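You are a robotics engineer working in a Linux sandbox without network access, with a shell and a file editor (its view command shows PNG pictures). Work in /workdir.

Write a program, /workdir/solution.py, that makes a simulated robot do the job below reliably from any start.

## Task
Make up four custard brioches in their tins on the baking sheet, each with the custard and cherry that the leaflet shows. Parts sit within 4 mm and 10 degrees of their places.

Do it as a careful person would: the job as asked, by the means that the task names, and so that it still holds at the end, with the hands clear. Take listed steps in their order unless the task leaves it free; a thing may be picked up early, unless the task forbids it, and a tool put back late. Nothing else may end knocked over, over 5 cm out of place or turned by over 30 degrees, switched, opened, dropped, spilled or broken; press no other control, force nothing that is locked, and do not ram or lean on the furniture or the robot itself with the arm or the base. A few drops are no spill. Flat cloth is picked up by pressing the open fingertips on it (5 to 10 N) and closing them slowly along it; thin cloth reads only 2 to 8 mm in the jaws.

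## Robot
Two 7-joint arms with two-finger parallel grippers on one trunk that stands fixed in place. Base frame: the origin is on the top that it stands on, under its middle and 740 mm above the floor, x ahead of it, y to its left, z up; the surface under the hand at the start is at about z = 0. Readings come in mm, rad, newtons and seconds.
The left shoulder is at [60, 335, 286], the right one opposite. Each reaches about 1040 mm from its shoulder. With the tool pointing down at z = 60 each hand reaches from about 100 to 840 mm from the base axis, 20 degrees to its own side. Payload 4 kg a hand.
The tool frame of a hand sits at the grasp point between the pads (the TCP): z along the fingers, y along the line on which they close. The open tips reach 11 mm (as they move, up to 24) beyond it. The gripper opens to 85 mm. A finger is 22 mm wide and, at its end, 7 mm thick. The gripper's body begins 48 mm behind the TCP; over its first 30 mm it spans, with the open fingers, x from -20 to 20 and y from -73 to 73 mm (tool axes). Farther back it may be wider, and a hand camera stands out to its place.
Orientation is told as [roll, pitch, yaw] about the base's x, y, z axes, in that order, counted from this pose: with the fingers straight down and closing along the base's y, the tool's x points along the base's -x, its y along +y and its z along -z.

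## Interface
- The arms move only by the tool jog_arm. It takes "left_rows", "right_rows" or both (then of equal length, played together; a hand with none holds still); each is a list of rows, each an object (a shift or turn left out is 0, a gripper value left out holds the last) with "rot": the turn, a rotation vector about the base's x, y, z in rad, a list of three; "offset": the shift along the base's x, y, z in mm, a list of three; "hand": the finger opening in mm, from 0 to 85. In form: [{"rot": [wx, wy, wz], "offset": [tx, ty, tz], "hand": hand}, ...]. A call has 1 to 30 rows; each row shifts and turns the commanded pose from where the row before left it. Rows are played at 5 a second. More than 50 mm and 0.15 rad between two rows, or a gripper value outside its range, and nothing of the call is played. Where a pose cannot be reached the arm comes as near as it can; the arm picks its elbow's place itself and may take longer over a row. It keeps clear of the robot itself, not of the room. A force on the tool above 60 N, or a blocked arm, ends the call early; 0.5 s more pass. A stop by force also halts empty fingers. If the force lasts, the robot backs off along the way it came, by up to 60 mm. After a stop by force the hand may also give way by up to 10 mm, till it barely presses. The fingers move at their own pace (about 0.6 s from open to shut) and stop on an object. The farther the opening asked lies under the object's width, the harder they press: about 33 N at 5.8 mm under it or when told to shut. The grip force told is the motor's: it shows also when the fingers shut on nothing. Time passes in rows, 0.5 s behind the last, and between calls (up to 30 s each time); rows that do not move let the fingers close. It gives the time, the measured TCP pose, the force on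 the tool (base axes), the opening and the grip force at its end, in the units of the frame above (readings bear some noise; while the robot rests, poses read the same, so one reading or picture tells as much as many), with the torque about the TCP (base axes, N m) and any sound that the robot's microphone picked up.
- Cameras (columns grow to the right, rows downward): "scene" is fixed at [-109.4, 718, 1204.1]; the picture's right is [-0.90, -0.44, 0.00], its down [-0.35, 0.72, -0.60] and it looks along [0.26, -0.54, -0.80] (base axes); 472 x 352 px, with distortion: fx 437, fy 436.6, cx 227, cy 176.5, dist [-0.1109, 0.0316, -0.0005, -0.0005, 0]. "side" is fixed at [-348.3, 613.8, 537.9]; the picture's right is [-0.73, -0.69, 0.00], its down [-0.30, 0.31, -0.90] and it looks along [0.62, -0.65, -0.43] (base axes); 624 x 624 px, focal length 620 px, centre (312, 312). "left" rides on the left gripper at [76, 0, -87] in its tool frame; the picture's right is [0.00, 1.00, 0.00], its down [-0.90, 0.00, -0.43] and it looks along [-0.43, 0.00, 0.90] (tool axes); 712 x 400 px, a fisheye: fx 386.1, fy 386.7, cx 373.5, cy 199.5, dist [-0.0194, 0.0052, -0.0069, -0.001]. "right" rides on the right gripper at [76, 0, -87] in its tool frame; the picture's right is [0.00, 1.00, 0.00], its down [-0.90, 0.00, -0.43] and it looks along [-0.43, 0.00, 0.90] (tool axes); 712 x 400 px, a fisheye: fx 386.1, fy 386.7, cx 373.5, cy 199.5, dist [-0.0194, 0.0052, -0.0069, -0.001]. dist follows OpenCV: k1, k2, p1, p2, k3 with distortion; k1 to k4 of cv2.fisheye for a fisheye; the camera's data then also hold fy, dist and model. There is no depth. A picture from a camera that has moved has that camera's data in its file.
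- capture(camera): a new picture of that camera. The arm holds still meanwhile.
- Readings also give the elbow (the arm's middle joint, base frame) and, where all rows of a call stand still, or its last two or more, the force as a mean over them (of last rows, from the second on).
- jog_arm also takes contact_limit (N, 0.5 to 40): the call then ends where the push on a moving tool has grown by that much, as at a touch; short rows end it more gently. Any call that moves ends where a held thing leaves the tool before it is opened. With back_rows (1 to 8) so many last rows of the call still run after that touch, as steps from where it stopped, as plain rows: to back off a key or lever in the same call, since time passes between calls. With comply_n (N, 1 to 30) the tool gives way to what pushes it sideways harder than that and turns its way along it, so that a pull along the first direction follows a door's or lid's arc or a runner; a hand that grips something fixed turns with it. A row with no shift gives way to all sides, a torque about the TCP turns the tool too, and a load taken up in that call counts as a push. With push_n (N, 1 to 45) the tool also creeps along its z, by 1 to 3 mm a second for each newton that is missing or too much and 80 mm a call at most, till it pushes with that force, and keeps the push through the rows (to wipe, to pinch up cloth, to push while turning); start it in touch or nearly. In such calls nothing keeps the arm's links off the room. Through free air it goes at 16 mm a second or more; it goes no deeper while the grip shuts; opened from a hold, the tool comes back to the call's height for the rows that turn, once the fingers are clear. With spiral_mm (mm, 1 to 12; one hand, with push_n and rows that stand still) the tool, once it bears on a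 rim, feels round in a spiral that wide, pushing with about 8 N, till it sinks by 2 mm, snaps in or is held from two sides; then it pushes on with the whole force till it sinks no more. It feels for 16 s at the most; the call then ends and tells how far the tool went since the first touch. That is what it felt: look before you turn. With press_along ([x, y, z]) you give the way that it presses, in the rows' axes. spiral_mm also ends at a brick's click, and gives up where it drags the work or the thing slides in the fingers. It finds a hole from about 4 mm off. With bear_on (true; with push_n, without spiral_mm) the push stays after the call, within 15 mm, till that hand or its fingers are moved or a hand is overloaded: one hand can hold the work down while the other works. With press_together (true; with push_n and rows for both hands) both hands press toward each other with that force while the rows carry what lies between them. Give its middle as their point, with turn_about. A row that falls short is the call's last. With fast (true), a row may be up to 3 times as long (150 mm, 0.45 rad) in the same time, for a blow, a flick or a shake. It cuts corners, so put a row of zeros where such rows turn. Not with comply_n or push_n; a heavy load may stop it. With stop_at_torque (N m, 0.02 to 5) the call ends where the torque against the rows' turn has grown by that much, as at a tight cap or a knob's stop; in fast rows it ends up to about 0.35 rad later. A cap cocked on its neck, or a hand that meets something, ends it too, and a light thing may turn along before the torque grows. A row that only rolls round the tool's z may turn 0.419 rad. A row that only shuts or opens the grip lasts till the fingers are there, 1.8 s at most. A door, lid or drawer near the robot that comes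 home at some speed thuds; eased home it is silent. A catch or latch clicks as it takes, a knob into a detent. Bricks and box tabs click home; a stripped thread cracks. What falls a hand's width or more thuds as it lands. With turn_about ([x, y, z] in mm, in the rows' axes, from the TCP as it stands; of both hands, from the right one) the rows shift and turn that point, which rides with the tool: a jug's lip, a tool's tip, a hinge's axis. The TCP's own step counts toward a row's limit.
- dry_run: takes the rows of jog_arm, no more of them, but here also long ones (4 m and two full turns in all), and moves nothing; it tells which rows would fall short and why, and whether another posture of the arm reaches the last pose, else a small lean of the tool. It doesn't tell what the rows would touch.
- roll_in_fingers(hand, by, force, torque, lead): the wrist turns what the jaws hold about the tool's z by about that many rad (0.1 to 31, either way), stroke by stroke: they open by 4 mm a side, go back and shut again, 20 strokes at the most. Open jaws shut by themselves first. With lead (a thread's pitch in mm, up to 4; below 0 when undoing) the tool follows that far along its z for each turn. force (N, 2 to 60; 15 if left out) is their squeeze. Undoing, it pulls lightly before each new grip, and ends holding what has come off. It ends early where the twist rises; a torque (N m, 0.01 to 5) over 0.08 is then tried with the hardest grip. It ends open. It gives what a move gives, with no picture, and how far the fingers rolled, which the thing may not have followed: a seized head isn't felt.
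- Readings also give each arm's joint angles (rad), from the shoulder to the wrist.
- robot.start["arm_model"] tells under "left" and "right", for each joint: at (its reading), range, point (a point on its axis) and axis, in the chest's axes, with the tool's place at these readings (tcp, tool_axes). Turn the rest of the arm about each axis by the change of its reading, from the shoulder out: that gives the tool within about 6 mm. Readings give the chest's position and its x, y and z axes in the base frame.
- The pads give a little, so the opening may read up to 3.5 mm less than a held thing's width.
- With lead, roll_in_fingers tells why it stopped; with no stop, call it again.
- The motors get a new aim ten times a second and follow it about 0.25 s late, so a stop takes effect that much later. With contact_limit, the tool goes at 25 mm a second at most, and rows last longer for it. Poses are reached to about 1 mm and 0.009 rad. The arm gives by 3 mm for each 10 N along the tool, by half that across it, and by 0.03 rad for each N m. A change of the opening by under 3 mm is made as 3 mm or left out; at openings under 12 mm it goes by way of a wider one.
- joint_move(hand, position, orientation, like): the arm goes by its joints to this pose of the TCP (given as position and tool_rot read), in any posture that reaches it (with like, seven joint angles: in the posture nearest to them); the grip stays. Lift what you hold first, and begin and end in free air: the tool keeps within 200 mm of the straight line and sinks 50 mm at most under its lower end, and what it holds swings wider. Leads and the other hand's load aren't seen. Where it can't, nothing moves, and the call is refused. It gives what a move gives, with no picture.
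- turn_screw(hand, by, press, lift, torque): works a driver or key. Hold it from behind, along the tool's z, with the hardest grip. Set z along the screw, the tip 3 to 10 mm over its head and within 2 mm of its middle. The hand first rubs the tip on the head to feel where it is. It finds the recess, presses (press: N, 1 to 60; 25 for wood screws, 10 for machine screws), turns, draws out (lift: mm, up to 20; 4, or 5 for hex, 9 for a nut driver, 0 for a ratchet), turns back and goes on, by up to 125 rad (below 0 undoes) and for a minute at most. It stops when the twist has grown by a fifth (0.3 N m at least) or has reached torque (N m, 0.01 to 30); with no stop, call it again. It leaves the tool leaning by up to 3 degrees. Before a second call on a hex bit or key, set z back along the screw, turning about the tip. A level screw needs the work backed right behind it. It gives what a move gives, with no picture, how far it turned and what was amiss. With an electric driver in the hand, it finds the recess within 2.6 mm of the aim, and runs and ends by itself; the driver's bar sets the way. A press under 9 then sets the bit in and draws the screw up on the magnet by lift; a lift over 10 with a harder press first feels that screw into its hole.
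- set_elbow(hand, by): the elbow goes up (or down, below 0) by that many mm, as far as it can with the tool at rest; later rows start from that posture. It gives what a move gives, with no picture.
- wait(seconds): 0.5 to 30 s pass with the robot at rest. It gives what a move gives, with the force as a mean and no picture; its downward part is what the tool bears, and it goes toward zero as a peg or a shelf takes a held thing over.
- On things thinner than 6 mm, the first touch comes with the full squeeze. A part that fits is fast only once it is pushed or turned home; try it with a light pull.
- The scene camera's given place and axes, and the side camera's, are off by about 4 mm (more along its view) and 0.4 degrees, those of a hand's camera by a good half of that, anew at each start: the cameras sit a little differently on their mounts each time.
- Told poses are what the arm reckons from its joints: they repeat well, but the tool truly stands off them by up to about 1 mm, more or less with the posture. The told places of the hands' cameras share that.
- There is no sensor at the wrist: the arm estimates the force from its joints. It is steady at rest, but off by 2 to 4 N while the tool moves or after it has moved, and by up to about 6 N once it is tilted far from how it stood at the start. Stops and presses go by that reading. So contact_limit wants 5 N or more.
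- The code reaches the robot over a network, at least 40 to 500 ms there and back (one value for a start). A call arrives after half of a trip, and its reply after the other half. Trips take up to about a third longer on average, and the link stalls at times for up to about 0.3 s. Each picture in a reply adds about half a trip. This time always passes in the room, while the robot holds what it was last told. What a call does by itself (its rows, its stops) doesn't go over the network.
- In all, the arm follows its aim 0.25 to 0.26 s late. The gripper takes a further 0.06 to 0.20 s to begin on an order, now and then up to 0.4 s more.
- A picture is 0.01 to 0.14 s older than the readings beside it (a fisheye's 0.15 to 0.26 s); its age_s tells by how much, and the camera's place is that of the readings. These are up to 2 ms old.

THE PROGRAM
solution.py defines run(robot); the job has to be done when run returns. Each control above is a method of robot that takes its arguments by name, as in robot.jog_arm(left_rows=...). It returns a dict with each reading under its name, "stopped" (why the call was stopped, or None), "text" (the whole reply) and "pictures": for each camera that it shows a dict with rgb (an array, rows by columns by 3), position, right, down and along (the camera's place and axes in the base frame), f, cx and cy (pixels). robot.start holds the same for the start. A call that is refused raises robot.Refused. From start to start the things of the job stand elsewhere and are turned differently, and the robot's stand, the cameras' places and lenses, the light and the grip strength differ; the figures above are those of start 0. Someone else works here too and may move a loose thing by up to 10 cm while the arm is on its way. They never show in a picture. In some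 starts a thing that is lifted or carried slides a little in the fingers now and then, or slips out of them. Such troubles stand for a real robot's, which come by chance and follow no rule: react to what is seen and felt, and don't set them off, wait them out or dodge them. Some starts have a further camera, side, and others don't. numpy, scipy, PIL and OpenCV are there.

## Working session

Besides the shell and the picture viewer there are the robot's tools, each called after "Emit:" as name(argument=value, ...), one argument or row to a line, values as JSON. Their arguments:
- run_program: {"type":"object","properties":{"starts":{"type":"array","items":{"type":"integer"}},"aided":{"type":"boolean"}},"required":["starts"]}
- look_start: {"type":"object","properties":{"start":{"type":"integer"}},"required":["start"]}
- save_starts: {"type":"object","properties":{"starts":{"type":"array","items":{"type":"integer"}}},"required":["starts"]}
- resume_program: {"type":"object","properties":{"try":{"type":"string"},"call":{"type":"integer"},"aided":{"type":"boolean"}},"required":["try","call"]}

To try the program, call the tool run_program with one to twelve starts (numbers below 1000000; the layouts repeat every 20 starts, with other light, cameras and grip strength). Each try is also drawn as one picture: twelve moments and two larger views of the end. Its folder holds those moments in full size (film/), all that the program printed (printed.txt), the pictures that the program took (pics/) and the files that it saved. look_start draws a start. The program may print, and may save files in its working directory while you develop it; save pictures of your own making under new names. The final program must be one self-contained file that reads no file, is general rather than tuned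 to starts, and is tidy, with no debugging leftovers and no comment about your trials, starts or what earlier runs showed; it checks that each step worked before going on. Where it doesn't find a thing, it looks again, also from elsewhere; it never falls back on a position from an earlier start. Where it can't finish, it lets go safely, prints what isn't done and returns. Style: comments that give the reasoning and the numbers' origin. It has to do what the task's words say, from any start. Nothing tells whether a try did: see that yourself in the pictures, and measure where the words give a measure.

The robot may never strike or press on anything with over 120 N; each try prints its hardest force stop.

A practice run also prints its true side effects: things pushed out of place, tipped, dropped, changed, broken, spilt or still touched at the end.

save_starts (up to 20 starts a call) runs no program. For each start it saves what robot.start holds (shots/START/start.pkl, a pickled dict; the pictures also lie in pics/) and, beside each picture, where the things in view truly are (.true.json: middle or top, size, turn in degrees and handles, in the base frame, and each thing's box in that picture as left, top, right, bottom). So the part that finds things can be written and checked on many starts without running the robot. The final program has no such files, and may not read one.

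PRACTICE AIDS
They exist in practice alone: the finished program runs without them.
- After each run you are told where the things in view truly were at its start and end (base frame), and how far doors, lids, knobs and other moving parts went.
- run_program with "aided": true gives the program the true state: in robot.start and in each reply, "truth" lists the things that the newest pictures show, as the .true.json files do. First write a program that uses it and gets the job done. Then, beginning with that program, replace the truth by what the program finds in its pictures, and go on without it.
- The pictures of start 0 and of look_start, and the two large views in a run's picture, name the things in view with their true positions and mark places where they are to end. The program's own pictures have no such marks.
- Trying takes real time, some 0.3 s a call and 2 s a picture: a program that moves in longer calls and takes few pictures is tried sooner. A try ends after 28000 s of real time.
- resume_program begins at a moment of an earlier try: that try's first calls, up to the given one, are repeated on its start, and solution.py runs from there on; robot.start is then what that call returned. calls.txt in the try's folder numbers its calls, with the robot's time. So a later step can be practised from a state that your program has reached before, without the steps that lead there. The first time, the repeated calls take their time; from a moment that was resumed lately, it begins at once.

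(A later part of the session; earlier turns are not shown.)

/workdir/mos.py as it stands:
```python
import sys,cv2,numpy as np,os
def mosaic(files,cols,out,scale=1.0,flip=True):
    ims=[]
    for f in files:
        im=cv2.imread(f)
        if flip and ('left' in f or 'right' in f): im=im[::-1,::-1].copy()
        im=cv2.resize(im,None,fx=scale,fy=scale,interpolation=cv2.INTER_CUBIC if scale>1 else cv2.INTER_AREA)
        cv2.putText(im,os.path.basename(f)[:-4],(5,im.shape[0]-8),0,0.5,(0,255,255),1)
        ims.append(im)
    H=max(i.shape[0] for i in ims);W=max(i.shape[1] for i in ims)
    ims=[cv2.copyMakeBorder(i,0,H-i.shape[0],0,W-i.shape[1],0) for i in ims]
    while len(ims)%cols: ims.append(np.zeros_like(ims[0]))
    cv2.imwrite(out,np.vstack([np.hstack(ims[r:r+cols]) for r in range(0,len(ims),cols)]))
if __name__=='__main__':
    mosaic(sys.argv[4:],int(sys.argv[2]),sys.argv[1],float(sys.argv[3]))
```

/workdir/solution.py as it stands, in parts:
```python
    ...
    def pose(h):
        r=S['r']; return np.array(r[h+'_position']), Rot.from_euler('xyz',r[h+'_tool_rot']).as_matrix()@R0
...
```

View /workdir/m0.png

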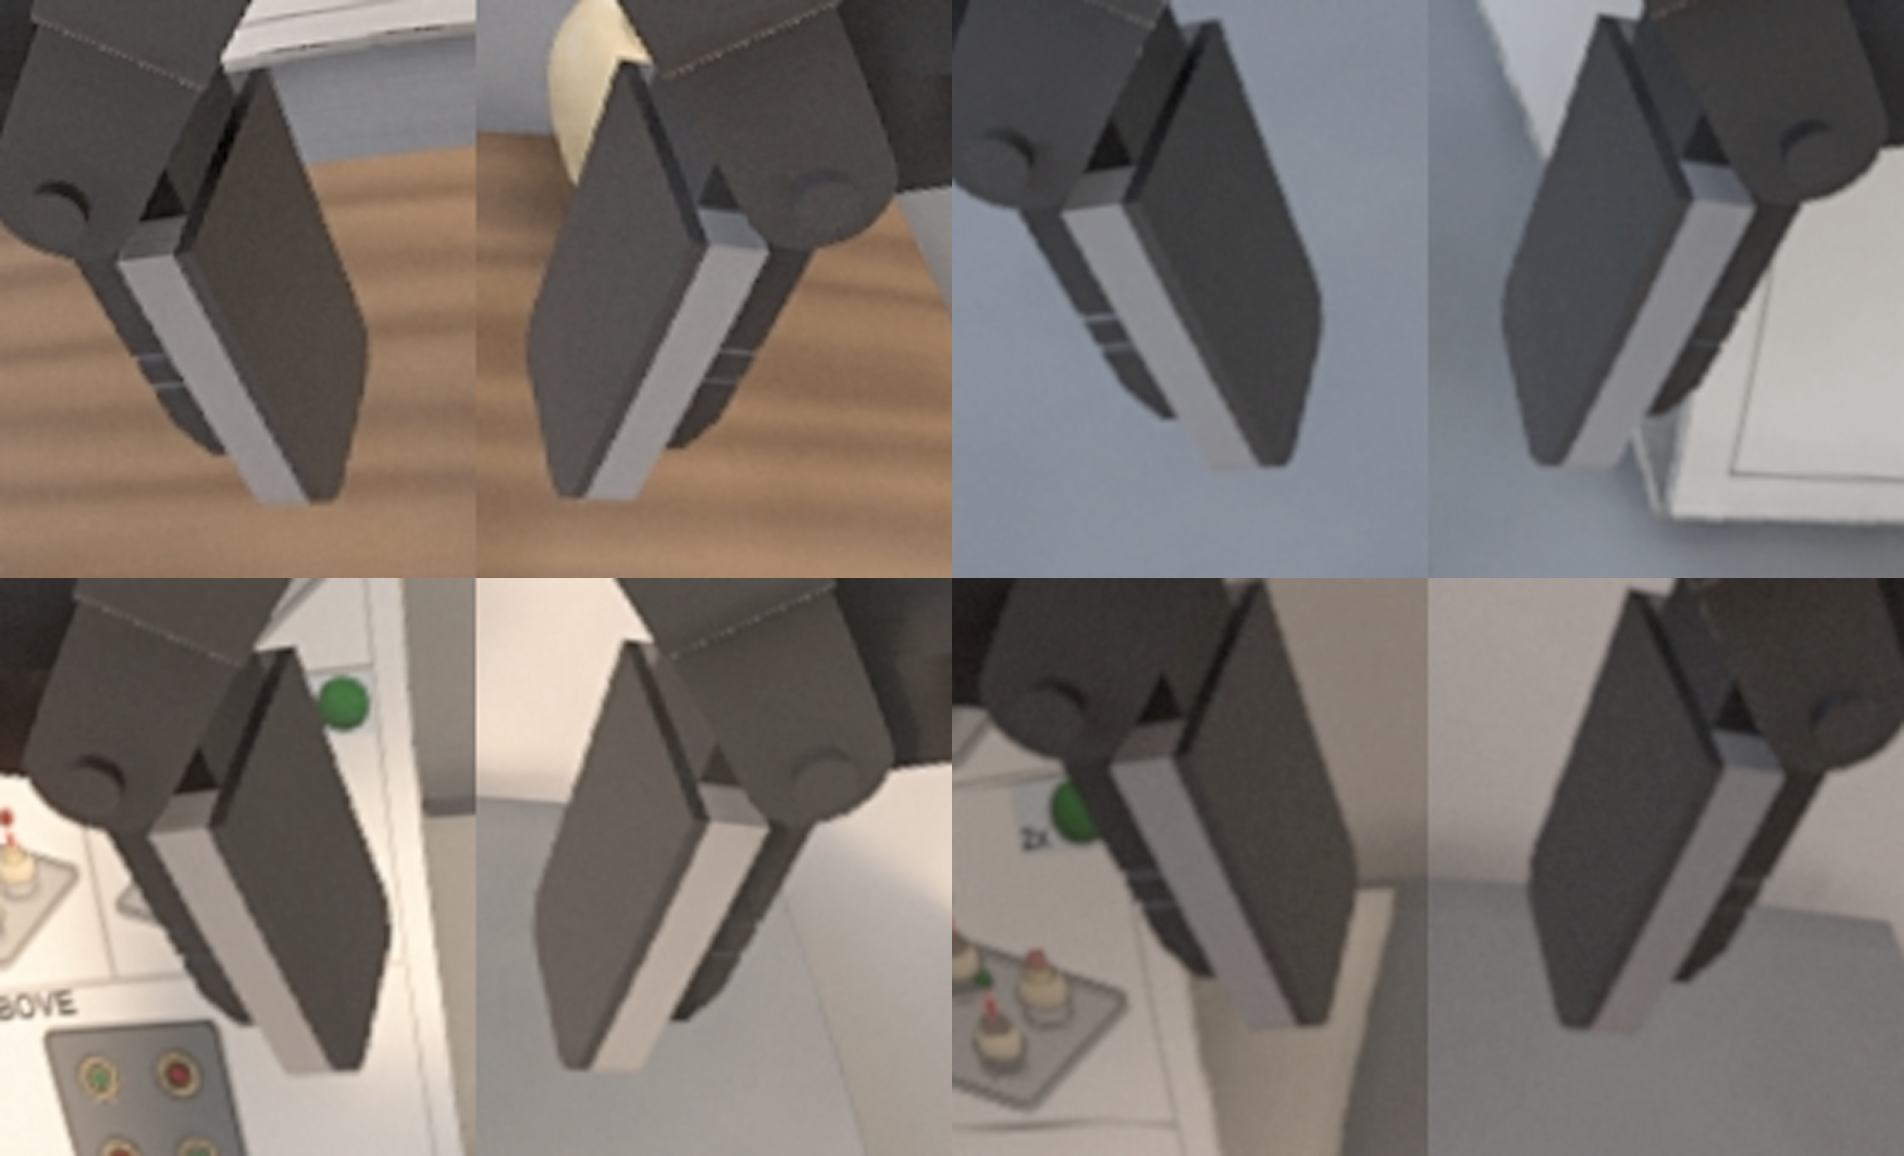

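```bash
cd /workdir; df -h . | tail -1; mkdir -p src; cat > src/x_base.py <<'E'
import numpy as np, pickle, time
from scipy.spatial.transform import Rotation as Rot
DOWN=np.diag([-1.,1,-1])
SH={'left':np.array([60,335,286.]),'right':np.array([60,-335,286.])}
def att(yaw,pitch): return Rot.from_euler('xyz',[0,pitch,yaw]).as_matrix()@DOWN
def ext(w): return 24.2-57.15+np.sqrt(57.15**2-(w/2-5.3)**2)
class Bot:
    def __init__(s,robot):
        s.robot=robot; s.r=robot.start; s.truth=robot.start.get('truth'); s.log=[]
        s.pose={};s.R={}
        for h in SH:
            s.pose[h]=np.r_[s.r[h+'_position'],0,0]; s.R[h]=s.meas(h)[1]
    def meas(s,h): return np.array(s.r[h+'_position']),Rot.from_euler('xyz',s.r[h+'_tool_rot']).as_matrix()@DOWN
    def rows(s,h,ways,step=45,turn=0.14,n=None):
        a=s.pose[h];R=s.R[h];out=[]
        for b in ways:
            b=np.array(b,float);d=b-a
            k=n or int(max(1,np.ceil(np.linalg.norm(d[:3])/step),np.ceil(np.linalg.norm(d[3:])/turn)))
            for i in range(1,k+1):
                q=a+d*i/k;Rn=att(q[3],q[4])
                out.append({'rot':[float(v) for v in Rot.from_matrix(Rn@R.T).as_rotvec()],'offset':[float(v) for v in d[:3]/k]});R=Rn
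            a=b
        return out
    def dry(s,h,ways):
        r=s.robot.dry_run(**{h+'_rows':s.rows(h,ways,400,0.7)})
        s.why=r['text']; return 'every row' in r['text']
    def say(s,h,tag):
        r=s.r; print(tag,h,r[h+'_position'],r[h+'_tool_rot'],r['stopped'],r['time_s'],'w',r[h+'_grip_width'],'f',r[h+'_grip_force'],r[h+'_wrist_force'],[k+str(v) for k,v in r.items() if 'sound' in k or 'hear' in k])
    def go(s,h,ways,hand=None,step=45,tag=None,settle=0,**k):
        rows=s.rows(h,ways,step)+[{}]*settle
        if hand is not None: rows[0]['hand']=hand
        for i in range(0,len(rows),30):
            s.r=s.robot.jog_arm(**{h+'_rows':rows[i:i+30]},**k)
            if s.r['stopped']: break
        s.pose[h]=np.array(ways[-1],float); s.R[h]=att(*ways[-1][3:])
        p,R=s.meas(h)
        if s.r['stopped'] or np.linalg.norm(p-s.pose[h][:3])>4:
            s.say(h,'!!short of %s'%np.round(ways[-1],2)); s.pose[h][:3]=p; s.R[h]=R
            return False
        if tag: s.say(h,tag)
        return True
    def both(s,l,r):
        n=max(len(s.rows('left',[l])),len(s.rows('right',[r])))
        s.r=s.robot.jog_arm(left_rows=s.rows('left',[l],n=n)+[{}],right_rows=s.rows('right',[r],n=n)+[{}])
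        for h,q in (('left',l),('right',r)):
            s.pose[h]=np.array(q,float);s.R[h]=att(*q[3:])
            if np.linalg.norm(s.meas(h)[0]-q[:3])>4: s.say(h,'!!short of %s'%q); s.pose[h][:3],s.R[h]=s.meas(h)
    def grip(s,h,w,tag=None):
        s.r=s.robot.jog_arm(**{h+'_rows':[{'hand':float(w)},{}]})
        if s.r['stopped']: s.pose[h][:3],s.R[h]=s.meas(h)
        if tag: s.say(h,tag)
    def trim(s,h):
        for _ in range(3):
            e=s.pose[h][:3]-s.meas(h)[0]
            if np.linalg.norm(e[:2])<0.5: break
            s.r=s.robot.jog_arm(**{h+'_rows':[{'offset':[float(v) for v in e]}]})
    def cap(s,h,tag=''):
        r=s.robot.capture(camera=h); s.truth=r.get('truth',s.truth)
        p=r['pictures'][h]
        s.log.append({'cam':h,'tag':tag,'pic':{k:v for k,v in p.items() if k!='rgb'},'r':{k:v for k,v in s.r.items() if k not in('pictures','text','truth','arm_model')},'truth':r.get('truth'),'pose':s.pose.get(h,np.zeros(5)).copy()})
        pickle.dump(s.log,open('log.pkl','wb'))
        return p
def reach_ok(h,q):
    w=np.array(q[:3])-309.5*att(q[3],q[4])[:,2]
    return 250<np.linalg.norm(w-SH[h])<715
PARK={'left':[330,480,260,0,0],'right':[330,-540,260,0,0]}
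E
cat > src/x_grip.py <<'E'
def run(robot):
    b=Bot(robot)
    T=list(b.truth); sheet=T[0]['centre']; sx,sy=sheet[:2]
    things=[t for t in T[1:]]
    things.append({'name':'green candied cherry','centre':[300,sy-245,21]})
    def now(t):
        c=[u for u in b.truth if u['name']==t['name']]
        u=min(c,key=lambda u:np.linalg.norm(np.subtract(u['centre'],t['centre'])))
        return u
    b.both(PARK['left'],PARK['right'])
    A=[(-50,50),(50,-50)];B=[(50,50),(-50,-50)]
    steps=[('silver',A,[52,53],46,0),('black',B,[50,54],46,0),('dough',A+B,[47,46,45,43.5],55,0),('vanilla',A,[24,23],45,0),('chocolate',B,[22,21],45,0),('red',A,[17.5,16.5],40.5,0),('green',B,[15.5,14.5],40.5,0)]
    for key,places,ws,gz,_ in steps:
        items=[t for t in things if key in t['name'].split()]
        for t,pl,w in zip(items,places,ws):
            x,y,z=t['centre']; h='left' if y>sy else 'right'
            pitch=next(p for p in np.arange(0,0.8,0.05) if reach_ok(h,[x,y,gz,0,p]))
            op={'silver':72,'black':72,'dough':66}.get(key,42)
            back=-att(0,pitch)[:,2]
            def P(x,y,dz): return [*(np.array([x,y,z])+back*(gz-z)+[0,0,dz]),0,pitch]
            b.go(h,[[*b.pose[h][:2],160,0,0],P(x,y,110),P(x,y,45)],hand=op,settle=1); b.cap(h,'hover '+key)
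            if 'size' in t:
                u=now(t)
                if u['centre']!=t['centre']: print('MOVED',t,u); x,y,z=u['centre']; b.go(h,[P(x,y,45)])
            b.go(h,[P(x,y,0)],step=15);b.trim(h); b.cap(h,'around '+key)
            b.grip(h,w,f'grip {key} {w}')
            b.go(h,[P(x,y,20)],step=10,tag='lift')
            X,Y=sx+pl[0],sy+pl[1]
            b.go(h,[P(x,y,100),P(X,Y,100)],step=35,tag='carried',settle=1); b.cap(h,'over '+key)
            dz={'silver':2,'black':2,'dough':6,'vanilla':31,'chocolate':31,'red':49,'green':49}[key]
            b.go(h,[P(X,Y,dz+20)],step=20);b.trim(h);b.cap(h,'near '+key)
            b.go(h,[P(X,Y,dz)],step=6,tag='down');b.trim(h); b.cap(h,'down '+key)
            def near(): return [(u['name'],u['centre'],u['tilt']) for u in b.truth if np.hypot(u['centre'][0]-X,u['centre'][1]-Y)<40]
            print('  held',near())
            b.grip(h,w+10); b.go(h,[P(X,Y,dz+60)],step=20,settle=1); b.cap(h,'after '+key)
            print('  after',near())
            b.go(h,[P(X,Y,dz+100),PARK[h]])
    b.go('left',[[sx,sy,200,0,0]],settle=1);b.cap('left','end')
    b.go('left',[[sx-100,sy,110,0,-0.6]],settle=1);b.cap('left','end')
E
cat src/x_base.py src/x_grip.py > solution.py
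```

```text
/dev/vda        252G  1.5G   80G   2% /
```

Emit:
run_program(
  starts=[10],
  aided=true,
)

```text
start 10: the program ran to its end; ended at 421 s after 339 calls; force stops 0; side effects: none; picture: runs/005_start10/film.png
truly, at the start (base frame, mm): ringed baking sheet middle [345.0, -150.0, 19.0], turned -90.0 degrees; silver fluted tin middle [503.0, 242.0, 25.0], turned 134.0 degrees; hollowed dough ball middle [352.0, 241.0, 32.0], turned -171.0 degrees; set vanilla custard middle [469.0, -311.0, 23.0], turned 125.0 degrees; red candied cherry middle [300.0, -330.0, 21.0], turned -90.0 degrees; silver fluted tin middle [353.0, 16.0, 25.0], turned -107.0 degrees; hollowed dough ball middle [196.0, 197.0, 32.0], turned -134.0 degrees; set vanilla custard middle [231.0, -462.0, 23.0], turned -62.0 degrees; red candied cherry middle [240.0, -395.0, 21.0], turned -90.0 degrees; black fluted tin middle [456.0, 129.0, 25.0], turned -53.0 degrees; hollowed dough ball middle [440.0, -458.0, 32.0], turned 8.0 degrees; set chocolate custard middle [500.0, -436.0, 23.0], turned -23.0 degrees; green candied cherry middle [240.0, -330.0, 21.0], turned -90.0 degrees; black fluted tin middle [205.0, 72.0, 25.0], turned 90.0 degrees; hollowed dough ball middle [236.0, -542.0, 32.0], turned 50.0 degrees; set chocolate custard middle [317.0, -479.0, 23.0], turned -124.0 degrees
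truly, at the end (base frame, mm): ringed baking sheet middle [345.0, -150.0, 19.0], turned -90.0 degrees; silver fluted tin middle [295.0, -101.0, 29.0], turned 135.0 degrees; hollowed dough ball middle [352.0, 240.0, 32.0], turned -168.0 degrees; set vanilla custard middle [294.0, -102.0, 30.0], turned 126.0 degrees; red candied cherry middle [293.0, -101.0, 45.0], turned -55.0 degrees; silver fluted tin middle [394.0, -200.0, 29.0], turned -107.0 degrees; hollowed dough ball middle [394.0, -200.0, 39.0], turned -136.0 degrees; set vanilla custard middle [394.0, -201.0, 58.0], turned -64.0 degrees; red candied cherry middle [395.0, -201.0, 72.0], turned -76.0 degrees; black fluted tin middle [393.0, -101.0, 29.0], turned -58.0 degrees; hollowed dough ball middle [393.0, -101.0, 39.0], turned -17.0 degrees; set chocolate custard middle [394.0, -101.0, 58.0], turned -20.0 degrees; green candied cherry middle [395.0, -101.0, 72.0], turned -95.0 degrees; black fluted tin middle [295.0, -201.0, 29.0], turned 90.0 degrees; hollowed dough ball middle [295.0, -201.0, 39.0], turned 49.0 degrees; set chocolate custard middle [294.0, -200.0, 58.0], turned -125.0 degrees
 ('set vanilla custard', [294.0, -102.0, 30.0], 0), ('red candied cherry', [293.0, -101.0, 45.0], 60)]
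grip red 16.5 right [244.2, -394.8, 39.9] [-0.002, 0.197, -0.004] None 350.0 w 18.0 f 4.4 [-0.9, -2.7, 2.7] []
lift right [244.5, -394.9, 59.6] [-0.001, 0.195, -0.004] None 351.0 w 18.0 f 4.1 [-1.0, -2.0, 1.6] []
carried right [399.5, -199.8, 139.9] [-0.002, 0.197, -0.002] None 354.1 w 18.0 f 4.3 [-0.4, -1.6, 4.2] []
down right [399.7, -199.6, 90.0] [0.0, 0.197, -0.002] None 357.1 w 18.0 f 4.6 [0.0, -1.3, 5.6] []
  held [('silver fluted tin', [394.0, -199.0, 28.0], 0), ('hollowed dough ball', [394.0, -200.0, 37.0], 1), ('set vanilla custard', [395.0, -201.0, 54.0], 1), ('red candied cherry', [395.0, -200.0, 70.0], 0)]
  after [('silver fluted tin', [394.0, -200.0, 29.0], 0), ('hollowed dough ball', [394.0, -200.0, 39.0], 0), ('set vanilla custard', [394.0, -201.0, 58.0], 0), ('red candied cherry', [395.0, -201.0, 72.0], 0)]
grip green 15.5 right [245.0, -330.5, 39.7] [0.0, 0.249, -0.003] None 372.7 w 18.0 f 4.9 [-1.3, -0.7, 2.8] []
lift right [245.2, -330.6, 60.3] [0.0, 0.249, -0.002] None 374.0 w 18.0 f 5.4 [-1.3, -1.0, 1.3] []
carried right [400.0, -100.2, 140.2] [-0.002, 0.249, -0.003] None 377.2 w 18.0 f 5.6 [-0.4, -1.7, 3.1] []
down right [400.9, -100.0, 90.5] [-0.002, 0.249, -0.003] None 382.0 w 18.0 f 5.2 [-0.8, -1.7, 4.2] []
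  held [('black fluted tin', [394.0, -101.0, 28.0], 0), ('hollowed dough ball', [394.0, -101.0, 37.0], 1), ('set chocolate custard', [395.0, -101.0, 54.0], 1), ('green candied cherry', [395.0, -100.0, 69.0], 0)]
  after [('black fluted tin', [393.0, -101.0, 29.0], 0), ('hollowed dough ball', [393.0, -101.0, 39.0], 0), ('set chocolate custard', [394.0, -101.0, 58.0], 0), ('green candied cherry', [395.0, -101.0, 72.0], 0)]
grip green 14.5 right [299.6, -395.1, 40.0] [0.003, 0.0, 0.0] None 396.8 w 17.6 f 7.7 [-1.6, 0.8, 1.3] []
lift right [299.8, -395.1, 60.0] [0.003, 0.0, 0.0] None 397.8 w 17.6 f 7.3 [-0.5, -2.4, 2.7] []
carried right [294.4, -200.3, 140.0] [-0.001, 0.0, -0.002] None 400.5 w 17.6 f 7.4 [0.0, -1.1, 1.6] []
down right [294.7, -200.5, 90.3] [0.0, 0.0, 0.0] None 406.3 w 17.6 f 7.8 [0.2, -1.4, 4.0] []
  held [('black fluted tin', [295.0, -201.0, 28.0], 0), ('hollowed dough ball', [295.0, -201.0, 38.0], 0), ('set chocolate custard', [295.0, -200.0, 55.0], 0)]
  after [('black fluted tin', [295.0, -201.0, 29.0], 0), ('hollowed dough ball', [295.0, -201.0, 39.0], 0), ('set chocolate custard', [294.0, -200.0, 58.0], 0)]
```

```bash
cd /workdir; cut -c1-260 runs/005_start10/printed.txt | sed 's/candied //g; s/fluted //g; s/hollowed //g; s/\.0,/,/g; s/\.0\]/]/g' | grep -v '^carried'
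```

```text
grip silver 52 left [502.9, 241.8, 46] [-0.001, -0.002, 0.004] None 13.7 w 56.0 f 17.9 [-0.4, 0.3, 0] []
lift left [502.4, 242, 66.5] [-0.001, 0, 0.004] None 14.7 w 56.0 f 18.1 [-0.2, -0.8, 0.2] []
down left [295.3, -100.4, 49.4] [-0.003, 0, 0.002] None 24.5 w 55.6 f 17.5 [-0.5, 1.7, 4] []
  held [('silver tin', [296, -99, 29], 3)]
  after [('silver tin', [296, -99, 29], 0)]
grip silver 53 left [353.3, 15.8, 47] [0, 0, 0.002] None 42.0 w 56.0 f 17.9 [-0.8, 0.7, 2.2] []
lift left [353.7, 15.7, 67] [0.002, 0, 0.002] None 43.1 w 56.0 f 18.2 [-0.2, -0.1, -0.2] []
down left [395.1, -199.5, 51] [0.002, 0, 0.002] None 51.8 w 56.0 f 17.9 [0.2, 0.5, 5.6] []
  held [('silver tin', [395, -200, 29], 0)]
  after [('silver tin', [395, -200, 29], 0)]
grip black 50 left [456, 128.9, 43.3] [0.001, 0, 0.002] None 68.4 w 57.2 f 18.1 [-0.3, 0.6, 2] []
lift left [455.2, 129.2, 63.4] [0.001, 0, 0.002] None 69.4 w 57.2 f 18.5 [-0.4, 0, -0.5] []
down left [395.3, -100.3, 47.6] [-0.002, -0.002, 0] None 76.5 w 57.2 f 18.9 [-0.2, 0.1, 0.6] []
  held [('black tin', [395, -100, 29], 0)]
  after [('black tin', [395, -100, 29], 0)]
grip black 54 left [204.8, 72.4, 46.8] [-0.002, -0.002, 0] None 94.0 w 57.6 f 18.0 [-0.1, 0.5, 0.1] []
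lift left [205.4, 72.1, 66.9] [-0.002, -0.002, 0.002] None 95.1 w 57.6 f 18.4 [-0.1, 1.1, -1.1] []
down left [295.3, -199.9, 50.6] [0, -0.004, 0] None 101.8 w 57.6 f 18.2 [-0.2, 0.7, 4.9] []
  held [('black tin', [295, -199, 29], 0)]
  after [('black tin', [295, -200, 29], 0)]
grip dough 47 left [351.5, 241.4, 54.9] [0, -0.004, 0] None 119.8 w 47.6 f 0.2 [0.3, 0.4, 0.3] []
lift left [351.5, 241.2, 75.2] [-0.002, -0.004, 0] None 120.8 w 47.6 f 0.1 [0.2, 0.4, 0] []
down left [294.9, -100.6, 62.7] [0, -0.004, 0] None 129.4 w 47.6 f 0.2 [0.1, -0.5, 5.3] []
  held [('silver tin', [296, -100, 28], 0)]
!!short of [ 295. -100.  121.    0.    0.] left [295.1, -98, 115.8] [0.003, 0.002, -0.003] None 136.6 w 57.6 f 0.1 [-0.1, 0, 0.5] []
  after [('silver tin', [296, -100, 29], 0)]
grip dough 46 left [200.4, 197.3, 55.8] [-0.003, 0.195, 0.002] None 151.1 w 46.8 f 0.4 [-0.9, -0.7, 0.8] []
lift left [200.1, 197.4, 74.8] [-0.003, 0.194, 0.002] None 152.2 w 46.8 f 1.1 [-1.3, 0.6, -0.1] []
down left [399.2, -200.9, 64.2] [-0.005, 0.196, 0.002] None 160.5 w 47.2 f 1.7 [-1, 0.5, 5.6] []
  held [('silver tin', [395, -199, 29], 1), ('dough ball', [396, -201, 39], 1)]
!!short of [ 3.9957e+02 -2.0000e+02  1.2054e+02  0.0000e+00  2.0000e-01] left [398.1, -196.5, 110] [-0.003, 0.199, 0.003] None 167.3 w 56.0 f 0.2 [-0.5, 0, 0.4] []
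  after [('silver tin', [395, -199, 29], 0), ('dough ball', [396, -200, 39], 0)]
MOVED {'name': 'dough ball', 'centre': [440, -458, 32], 'size': [49, 49, 40], 'yaw': 8, 'tilt': 0, 'foot_top_z': [12, 52]} {'name': 'dough ball', 'centre': [380, -497, 32], 'size': [49, 49, 40], 'yaw': -6, 'til
grip dough 45 right [380, -497, 54.6] [0, 0, 0] None 179.4 w 45.6 f 0.8 [-0.9, -1.6, 3] []
lift right [380.2, -496.7, 74.9] [0, 0, 0] None 180.5 w 45.6 f 1.1 [-2, -1.3, 0.9] []
!!short of [ 395. -100.   61.    0.    0.] right [394.5, -100.1, 62.9] [0, 0, 0] stopped in row 4 (right hand): the held thing left the tool; the commanded pose is now the measured one 188.5 w 45.6 f 1.2 [-1.4, -0.8, 3.3] []
  held [('black tin', [393, -100, 29], 0), ('dough ball', [391, -100, 40], 4)]
  after [('black tin', [393, -100, 29], 0), ('dough ball', [392, -101, 39], 0)]
grip dough 43.5 right [235.9, -541.8, 55.4] [0, 0.002, 0] None 200.3 w 44.4 f 2.2 [-0.9, -0.3, 5.3] []
lift right [236.7, -542.2, 75.3] [0, 0, 0] None 201.3 w 44.4 f 1.3 [-2.7, -0.2, 0.6] []
!!short of [ 295. -200.   61.    0.    0.] right [294.7, -201.1, 62.9] [0, 0.002, -0.002] stopped in row 4 (right hand): the held thing left the tool; the commanded pose is now the measured one 212.0 w 44.8 f 2.9 [-1.3, -1.2, 4.3] []
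  held [('black tin', [295, -200, 29], 0), ('dough ball', [295, -201, 39], 0)]
  after [('black tin', [295, -200, 29], 0), ('dough ball', [295, -201, 39], 0)]
grip vanilla 24 right [469.2, -310.7, 44.7] [0.002, 0.002, -0.002] None 223.7 w 24.8 f 1.6 [-1.7, -1.1, 4.4] []
lift right [469, -310.5, 65.7] [0.002, 0.002, 0] None 224.8 w 24.8 f 1.6 [-1.9, -1.2, 0.5] []
down right [294.9, -100.5, 75.6] [0, 0.003, -0.002] None 232.7 w 24.8 f 1.5 [-1.4, -0.5, 2.3] []
  held [('silver tin', [296, -100, 29], 0), ('set vanilla custard', [295, -100, 54], 0)]
  after [('silver tin', [295, -101, 29], 0), ('set vanilla custard', [293, -104, 30], 0)]
grip vanilla 23 right [233.9, -462, 45.1] [0.003, 0.148, -0.001] None 247.7 w 24.0 f 1.8 [-2, 0.6, 3] []
lift right [234, -461.3, 64.3] [0.003, 0.147, -0.001] None 248.7 w 24.0 f 2.7 [-2.2, -0.9, 1.9] []
down right [399.3, -199.7, 77.7] [0.002, 0.145, -0.001] None 256.0 w 24.0 f 3.2 [-0.8, -0.6, 7.4] []
  held [('silver tin', [395, -199, 28], 0), ('dough ball', [395, -200, 35], 0), ('set vanilla custard', [396, -200, 55], 0)]
  after [('silver tin', [394, -199, 29], 0), ('dough ball', [395, -200, 39], 0), ('set vanilla custard', [396, -200, 58], 0)]
grip chocolate 22 right [499.6, -436.2, 45] [-0.002, -0.003, 0.003] None 271.3 w 23.2 f 3.5 [-2, -2.3, 2.3] []
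lift right [499.7, -436.5, 65.1] [-0.002, -0.003, 0.003] None 272.3 w 23.2 f 3.0 [-0.8, -2.2, 0.9] []
down right [395.3, -98.9, 78.3] [0, 0, 0.002] None 282.5 w 23.2 f 4.0 [-2.3, -2, 8.7] []
  held [('black tin', [394, -100, 28], 0), ('dough ball', [394, -100, 36], 1), ('set chocolate custard', [395, -100, 55], 0)]
  after [('black tin', [394, -101, 29], 0), ('dough ball', [394, -101, 39], 0), ('set chocolate custard', [395, -100, 58], 0)]
grip chocolate 21 right [317.2, -478.7, 45.2] [0, 0, 0.002] None 298.3 w 22.8 f 4.9 [-1.2, -2.3, 0.7] []
lift right [317.5, -478.3, 65.7] [0, 0, 0.002] None 299.3 w 22.8 f 3.7 [-0.1, -1, 2.8] []
down right [294.6, -199.5, 76.2] [0, 0, 0.002] None 306.3 w 22.8 f 4.8 [-1, -1.4, 11.1] []
  held [('black tin', [296, -201, 28], 0), ('dough ball', [296, -201, 35], 0), ('set chocolate custard', [294, -200, 54], 0)]
  after [('black tin', [296, -201, 29], 0), ('dough ball', [295, -201, 39], 0), ('set chocolate custard', [294, -200, 58], 0)]
grip red 17.5 right [300.8, -329.2, 39.9] [-0.002, 0.051, -0.004] None 324.0 w 18.4 f 2.0 [-1.4, -2, 3.5] []
lift right [300.7, -329.4, 59.9] [0, 0.051, -0.002] None 325.1 w 18.4 f 1.9 [-1.8, -1.4, 1.8] []
down right [295.6, -100.4, 89.4] [-0.002, 0.051, -0.004] None 333.6 w 18.4 f 1.7 [-3.2, -0.3, 0.6] []
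  held [('silver tin', [295, -101, 29], 0), ('set vanilla custard', [293, -104, 30], 0), ('red cherry', [295, -100, 70], 0)]
  after [('silver tin', [295, -101, 29], 0), ('set vanilla custard', [294, -102, 30], 0), ('red cherry', [293, -101, 45], 60)]
grip red 16.5 right [244.2, -394.8, 39.9] [-0.002, 0.197, -0.004] None 350.0 w 18.0 f 4.4 [-0.9, -2.7, 2.7] []
lift right [244.5, -394.9, 59.6] [-0.001, 0.195, -0.004] None 351.0 w 18.0 f 4.1 [-1, -2, 1.6] []
down right [399.7, -199.6, 90] [0, 0.197, -0.002] None 357.1 w 18.0 f 4.6 [0, -1.3, 5.6] []
  held [('silver tin', [394, -199, 28], 0), ('dough ball', [394, -200, 37], 1), ('set vanilla custard', [395, -201, 54], 1), ('red cherry', [395, -200, 70], 0)]
  after [('silver tin', [394, -200, 29], 0), ('dough ball', [394, -200, 39], 0), ('set vanilla custard', [394, -201, 58], 0), ('red cherry', [395, -201, 72], 0)]
grip green 15.5 right [245, -330.5, 39.7] [0, 0.249, -0.003] None 372.7 w 18.0 f 4.9 [-1.3, -0.7, 2.8] []
lift right [245.2, -330.6, 60.3] [0, 0.249, -0.002] None 374.0 w 18.0 f 5.4 [-1.3, -1, 1.3] []
down right [400.9, -100, 90.5] [-0.002, 0.249, -0.003] None 382.0 w 18.0 f 5.2 [-0.8, -1.7, 4.2] []
  held [('black tin', [394, -101, 28], 0), ('dough ball', [394, -101, 37], 1), ('set chocolate custard', [395, -101, 54], 1), ('green cherry', [395, -100, 69], 0)]
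  after [('black tin', [393, -101, 29], 0), ('dough ball', [393, -101, 39], 0), ('set chocolate custard', [394, -101, 58], 0), ('green cherry', [395, -101, 72], 0)]
grip green 14.5 right [299.6, -395.1, 40] [0.003, 0, 0] None 396.8 w 17.6 f 7.7 [-1.6, 0.8, 1.3] []
lift right [299.8, -395.1, 60] [0.003, 0, 0] None 397.8 w 17.6 f 7.3 [-0.5, -2.4, 2.7] []
down right [294.7, -200.5, 90.3] [0, 0, 0] None 406.3 w 17.6 f 7.8 [0.2, -1.4, 4] []
  held [('black tin', [295, -201, 28], 0), ('dough ball', [295, -201, 38], 0), ('set chocolate custard', [295, -200, 55], 0)]
  after [('black tin', [295, -201, 29], 0), ('dough ball', [295, -201, 39], 0), ('set chocolate custard', [294, -200, 58], 0)]
```

```bash
cd /workdir
ls runs/005_start10; python3 - <<'E'
import pickle,glob,numpy as np
from scipy.spatial.transform import Rotation as Rot
L=pickle.load(open('/workdir/runs/005_start10/log.pkl','rb'))
F=sorted(f for f in glob.glob('/workdir/runs/005_start10/pics/*.png') if '/000' not in f)
print(len(L),len(F))
for h in ('left','right'):
    A=[]
    for e in L:
        if e['cam']!=h: continue
        p=e['pic'];r=e['r'];R=Rot.from_euler('xyz',r[h+'_tool_rot']).as_matrix()@np.diag([-1.,1,-1])
        A.append(np.r_[R.T@(p['position']-r[h+'_position']),R.T@p['along']*1000,R.T@p['right']*1000])
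    A=np.array(A);print(h,A.mean(0).round(2),A.std(0).round(2))
from mos import mosaic
sel=[f for f,e in zip(F,L) if e['tag'].split()[0] in('over','near','end')]
mosaic([sel[i] for i in (0,1,5,11,13,19,21,27,29,30,-2,-1)],3,'/workdir/m0.png',0.9)
E
```

```text
calls.txt
film
film.png
log.pkl
pics
printed.txt
solution.py
98 98
left [ 7.5330e+01 -3.3000e-01 -8.7810e+01 -4.2932e+02  7.1000e-01  9.0315e+02
 -6.0000e-02  1.0000e+03 -8.0000e-01] [0.19 0.26 0.23 0.61 0.88 0.29 0.63 0.01 0.83]
right [ 7.4340e+01 -9.0000e-02 -8.6640e+01 -4.2929e+02  1.2000e+00  9.0318e+02
  2.6000e-01  1.0000e+03 -1.2000e+00] [0.16 0.18 0.24 0.68 0.77 0.33 0.67 0.   0.75]
```

View /workdir/m0.png

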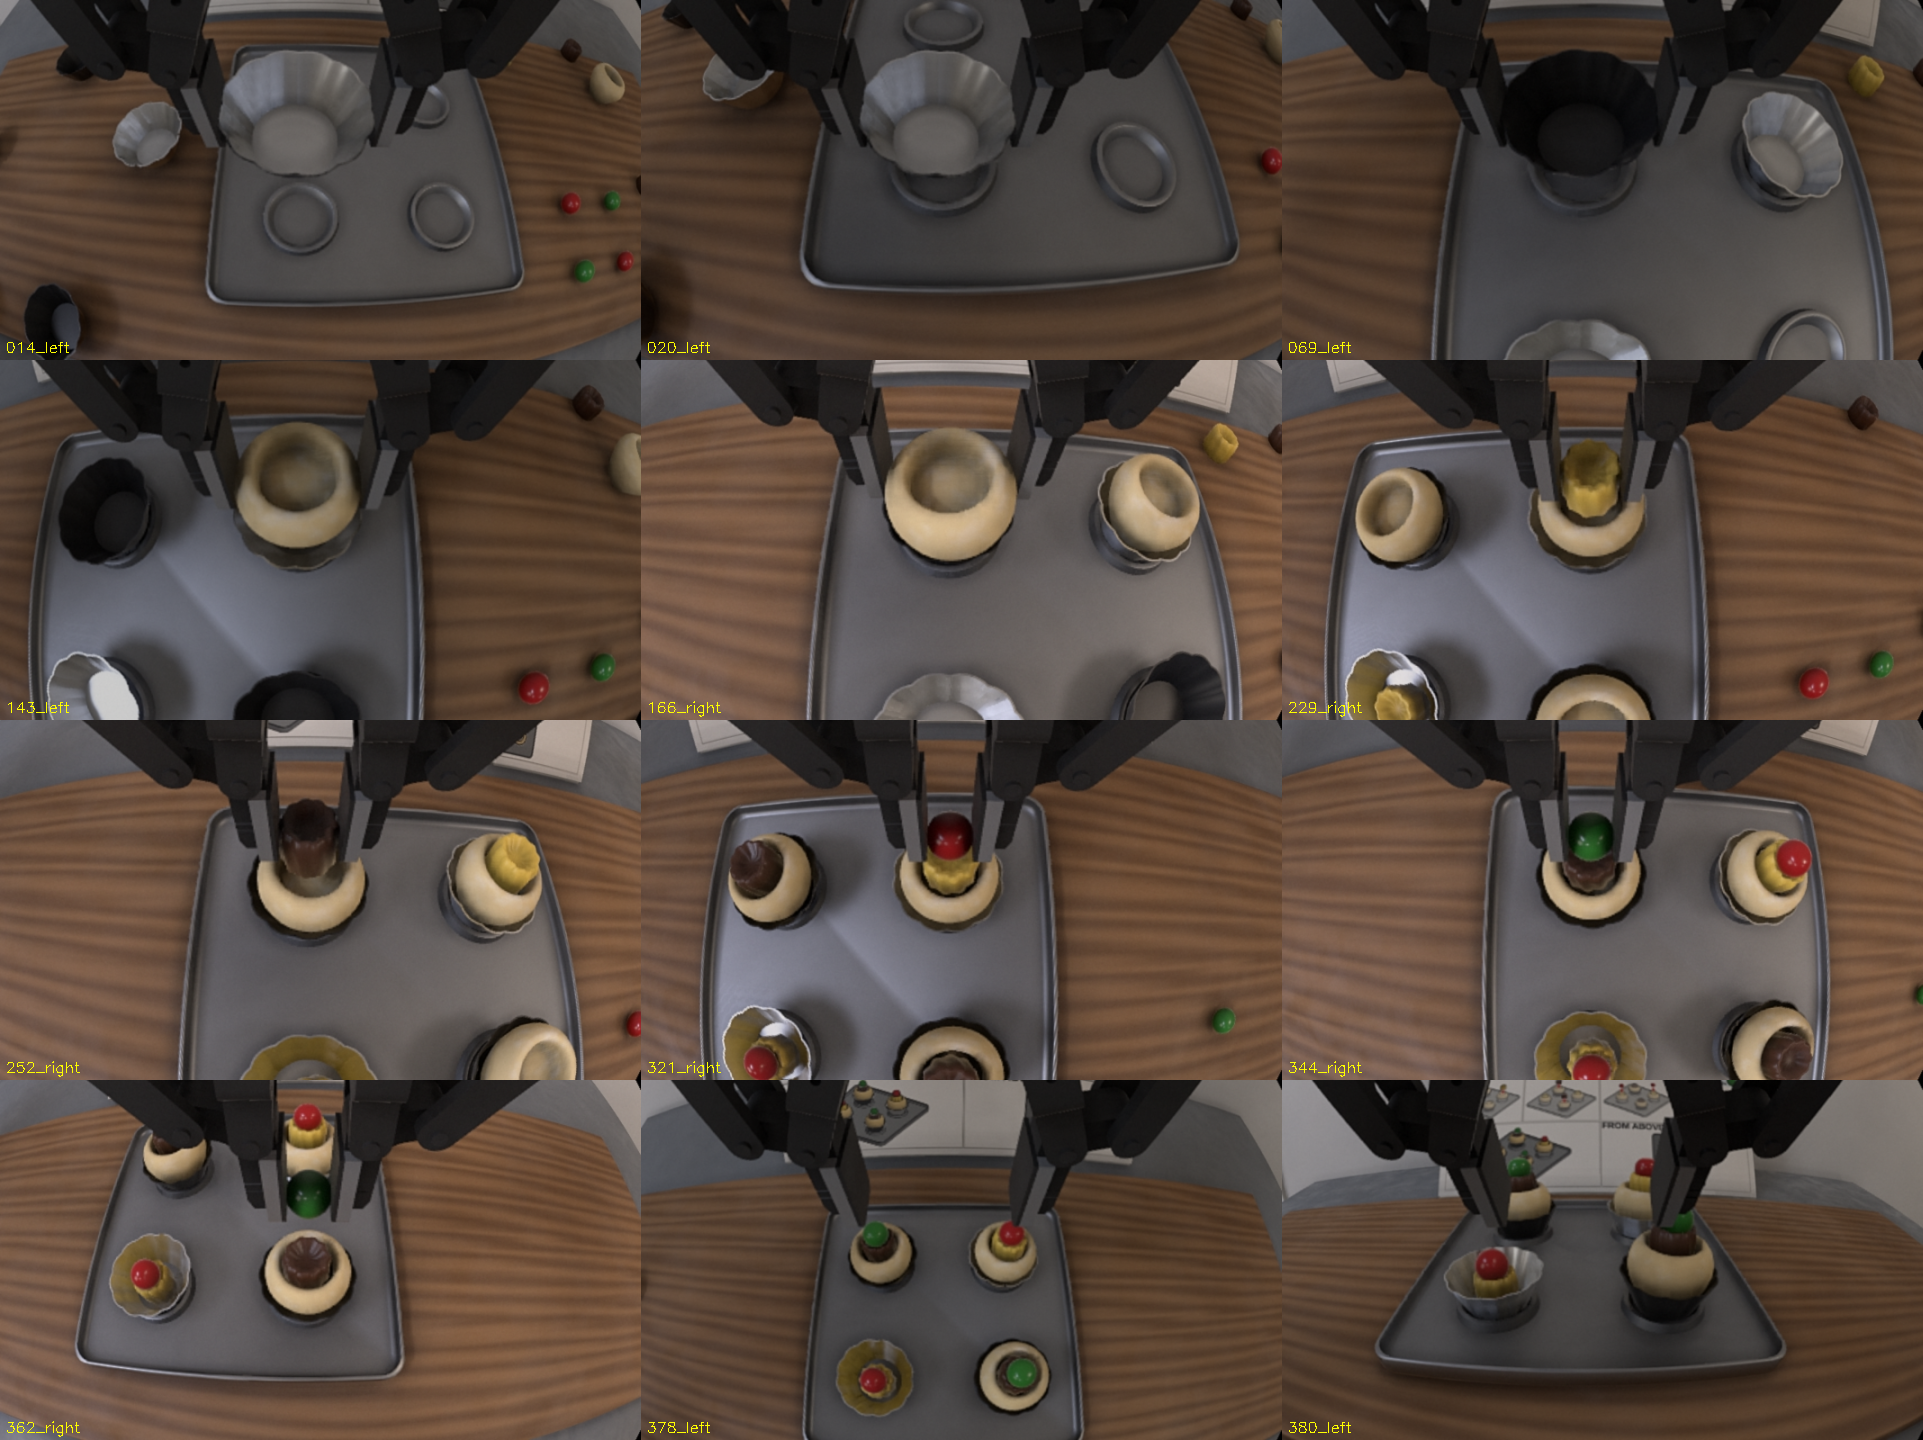

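```bash
cd /workdir; cat > src/x_data.py <<'E'
CAM=np.array([76,0,-87.]);AX=np.array([-0.43,0,0.903])
def lookpose(c,yaw,pitch,rng=190):
    R=att(yaw,pitch); return [*(np.array(c)-R@(CAM+rng*AX)),yaw,pitch]
def run(robot):
    b=Bot(robot)
    T=list(b.truth); sx,sy=T[0]['centre'][:2]
    for k in range(4):
        b.both([257,30+170*k,350,0,0.2],[257,-650+170*k,350,0,0.2]); b.cap('left','survey'); b.cap('right','survey')
    for k in range(3,-1,-1):
        b.both([420,30+170*k,230,0,0.2],[420,-650+170*k,230,0,0.2]); b.cap('left','survey2'); b.cap('right','survey2')
    b.both(PARK['left'],PARK['right'])
    seen={}
    for h in ('left','right'):
        b.go(h,[[sx,sy,170,0,0]],settle=1); b.cap(h,'sheet')
        its=[t for t in T[1:] if (t['centre'][1]>sy)==(h=='left')]
        its.sort(key=lambda t:abs(t['centre'][1]-sy))
        for t in its:
            odd=t['tilt']>5 or t['foot_top_z'][0]<5
            seen[t['name']]=seen.get(t['name'],0)+1
            if not odd and seen[t['name']]>1 and 'silver' not in t['name']: continue
            c=t['centre']; sg=1 if h=='left' else -1
            for yaws in ([0,0.4*sg,-0.4*sg,0.8*sg],[1.3*sg,1.7*sg,0.9*sg],[-0.9*sg,-0.6*sg])[:3 if odd else 1]:
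                done=False
                for pitch in (0,0.2,0.4,0.6,-0.3):
                    for yaw in yaws:
                        q=lookpose(c,yaw,pitch)
                        ways=[[*b.pose[h][:2],max(150,b.pose[h][2]),*b.pose[h][3:]],[*q[:2],150,yaw,pitch],q]
                        if not reach_ok(h,q): continue
                        if b.dry(h,ways):
                            b.go(h,ways,settle=1); b.cap(h,'look %s %s'%(t['name'],c)); done=True; break
                        print('dry',h,np.round(q,2),b.why[:230])
                    if done: break
                print('look',t['name'],c,t['tilt'],done,np.round(b.pose[h],2),b.r[h+'_joint angles'],b.r.get(h+" joints allow a turn about the tool's z of"))
        b.go(h,[[*b.pose[h][:2],200,*b.pose[h][3:]],PARK[h]])
E
cat src/x_base.py src/x_data.py > solution.py
```

```text
(no output)
```

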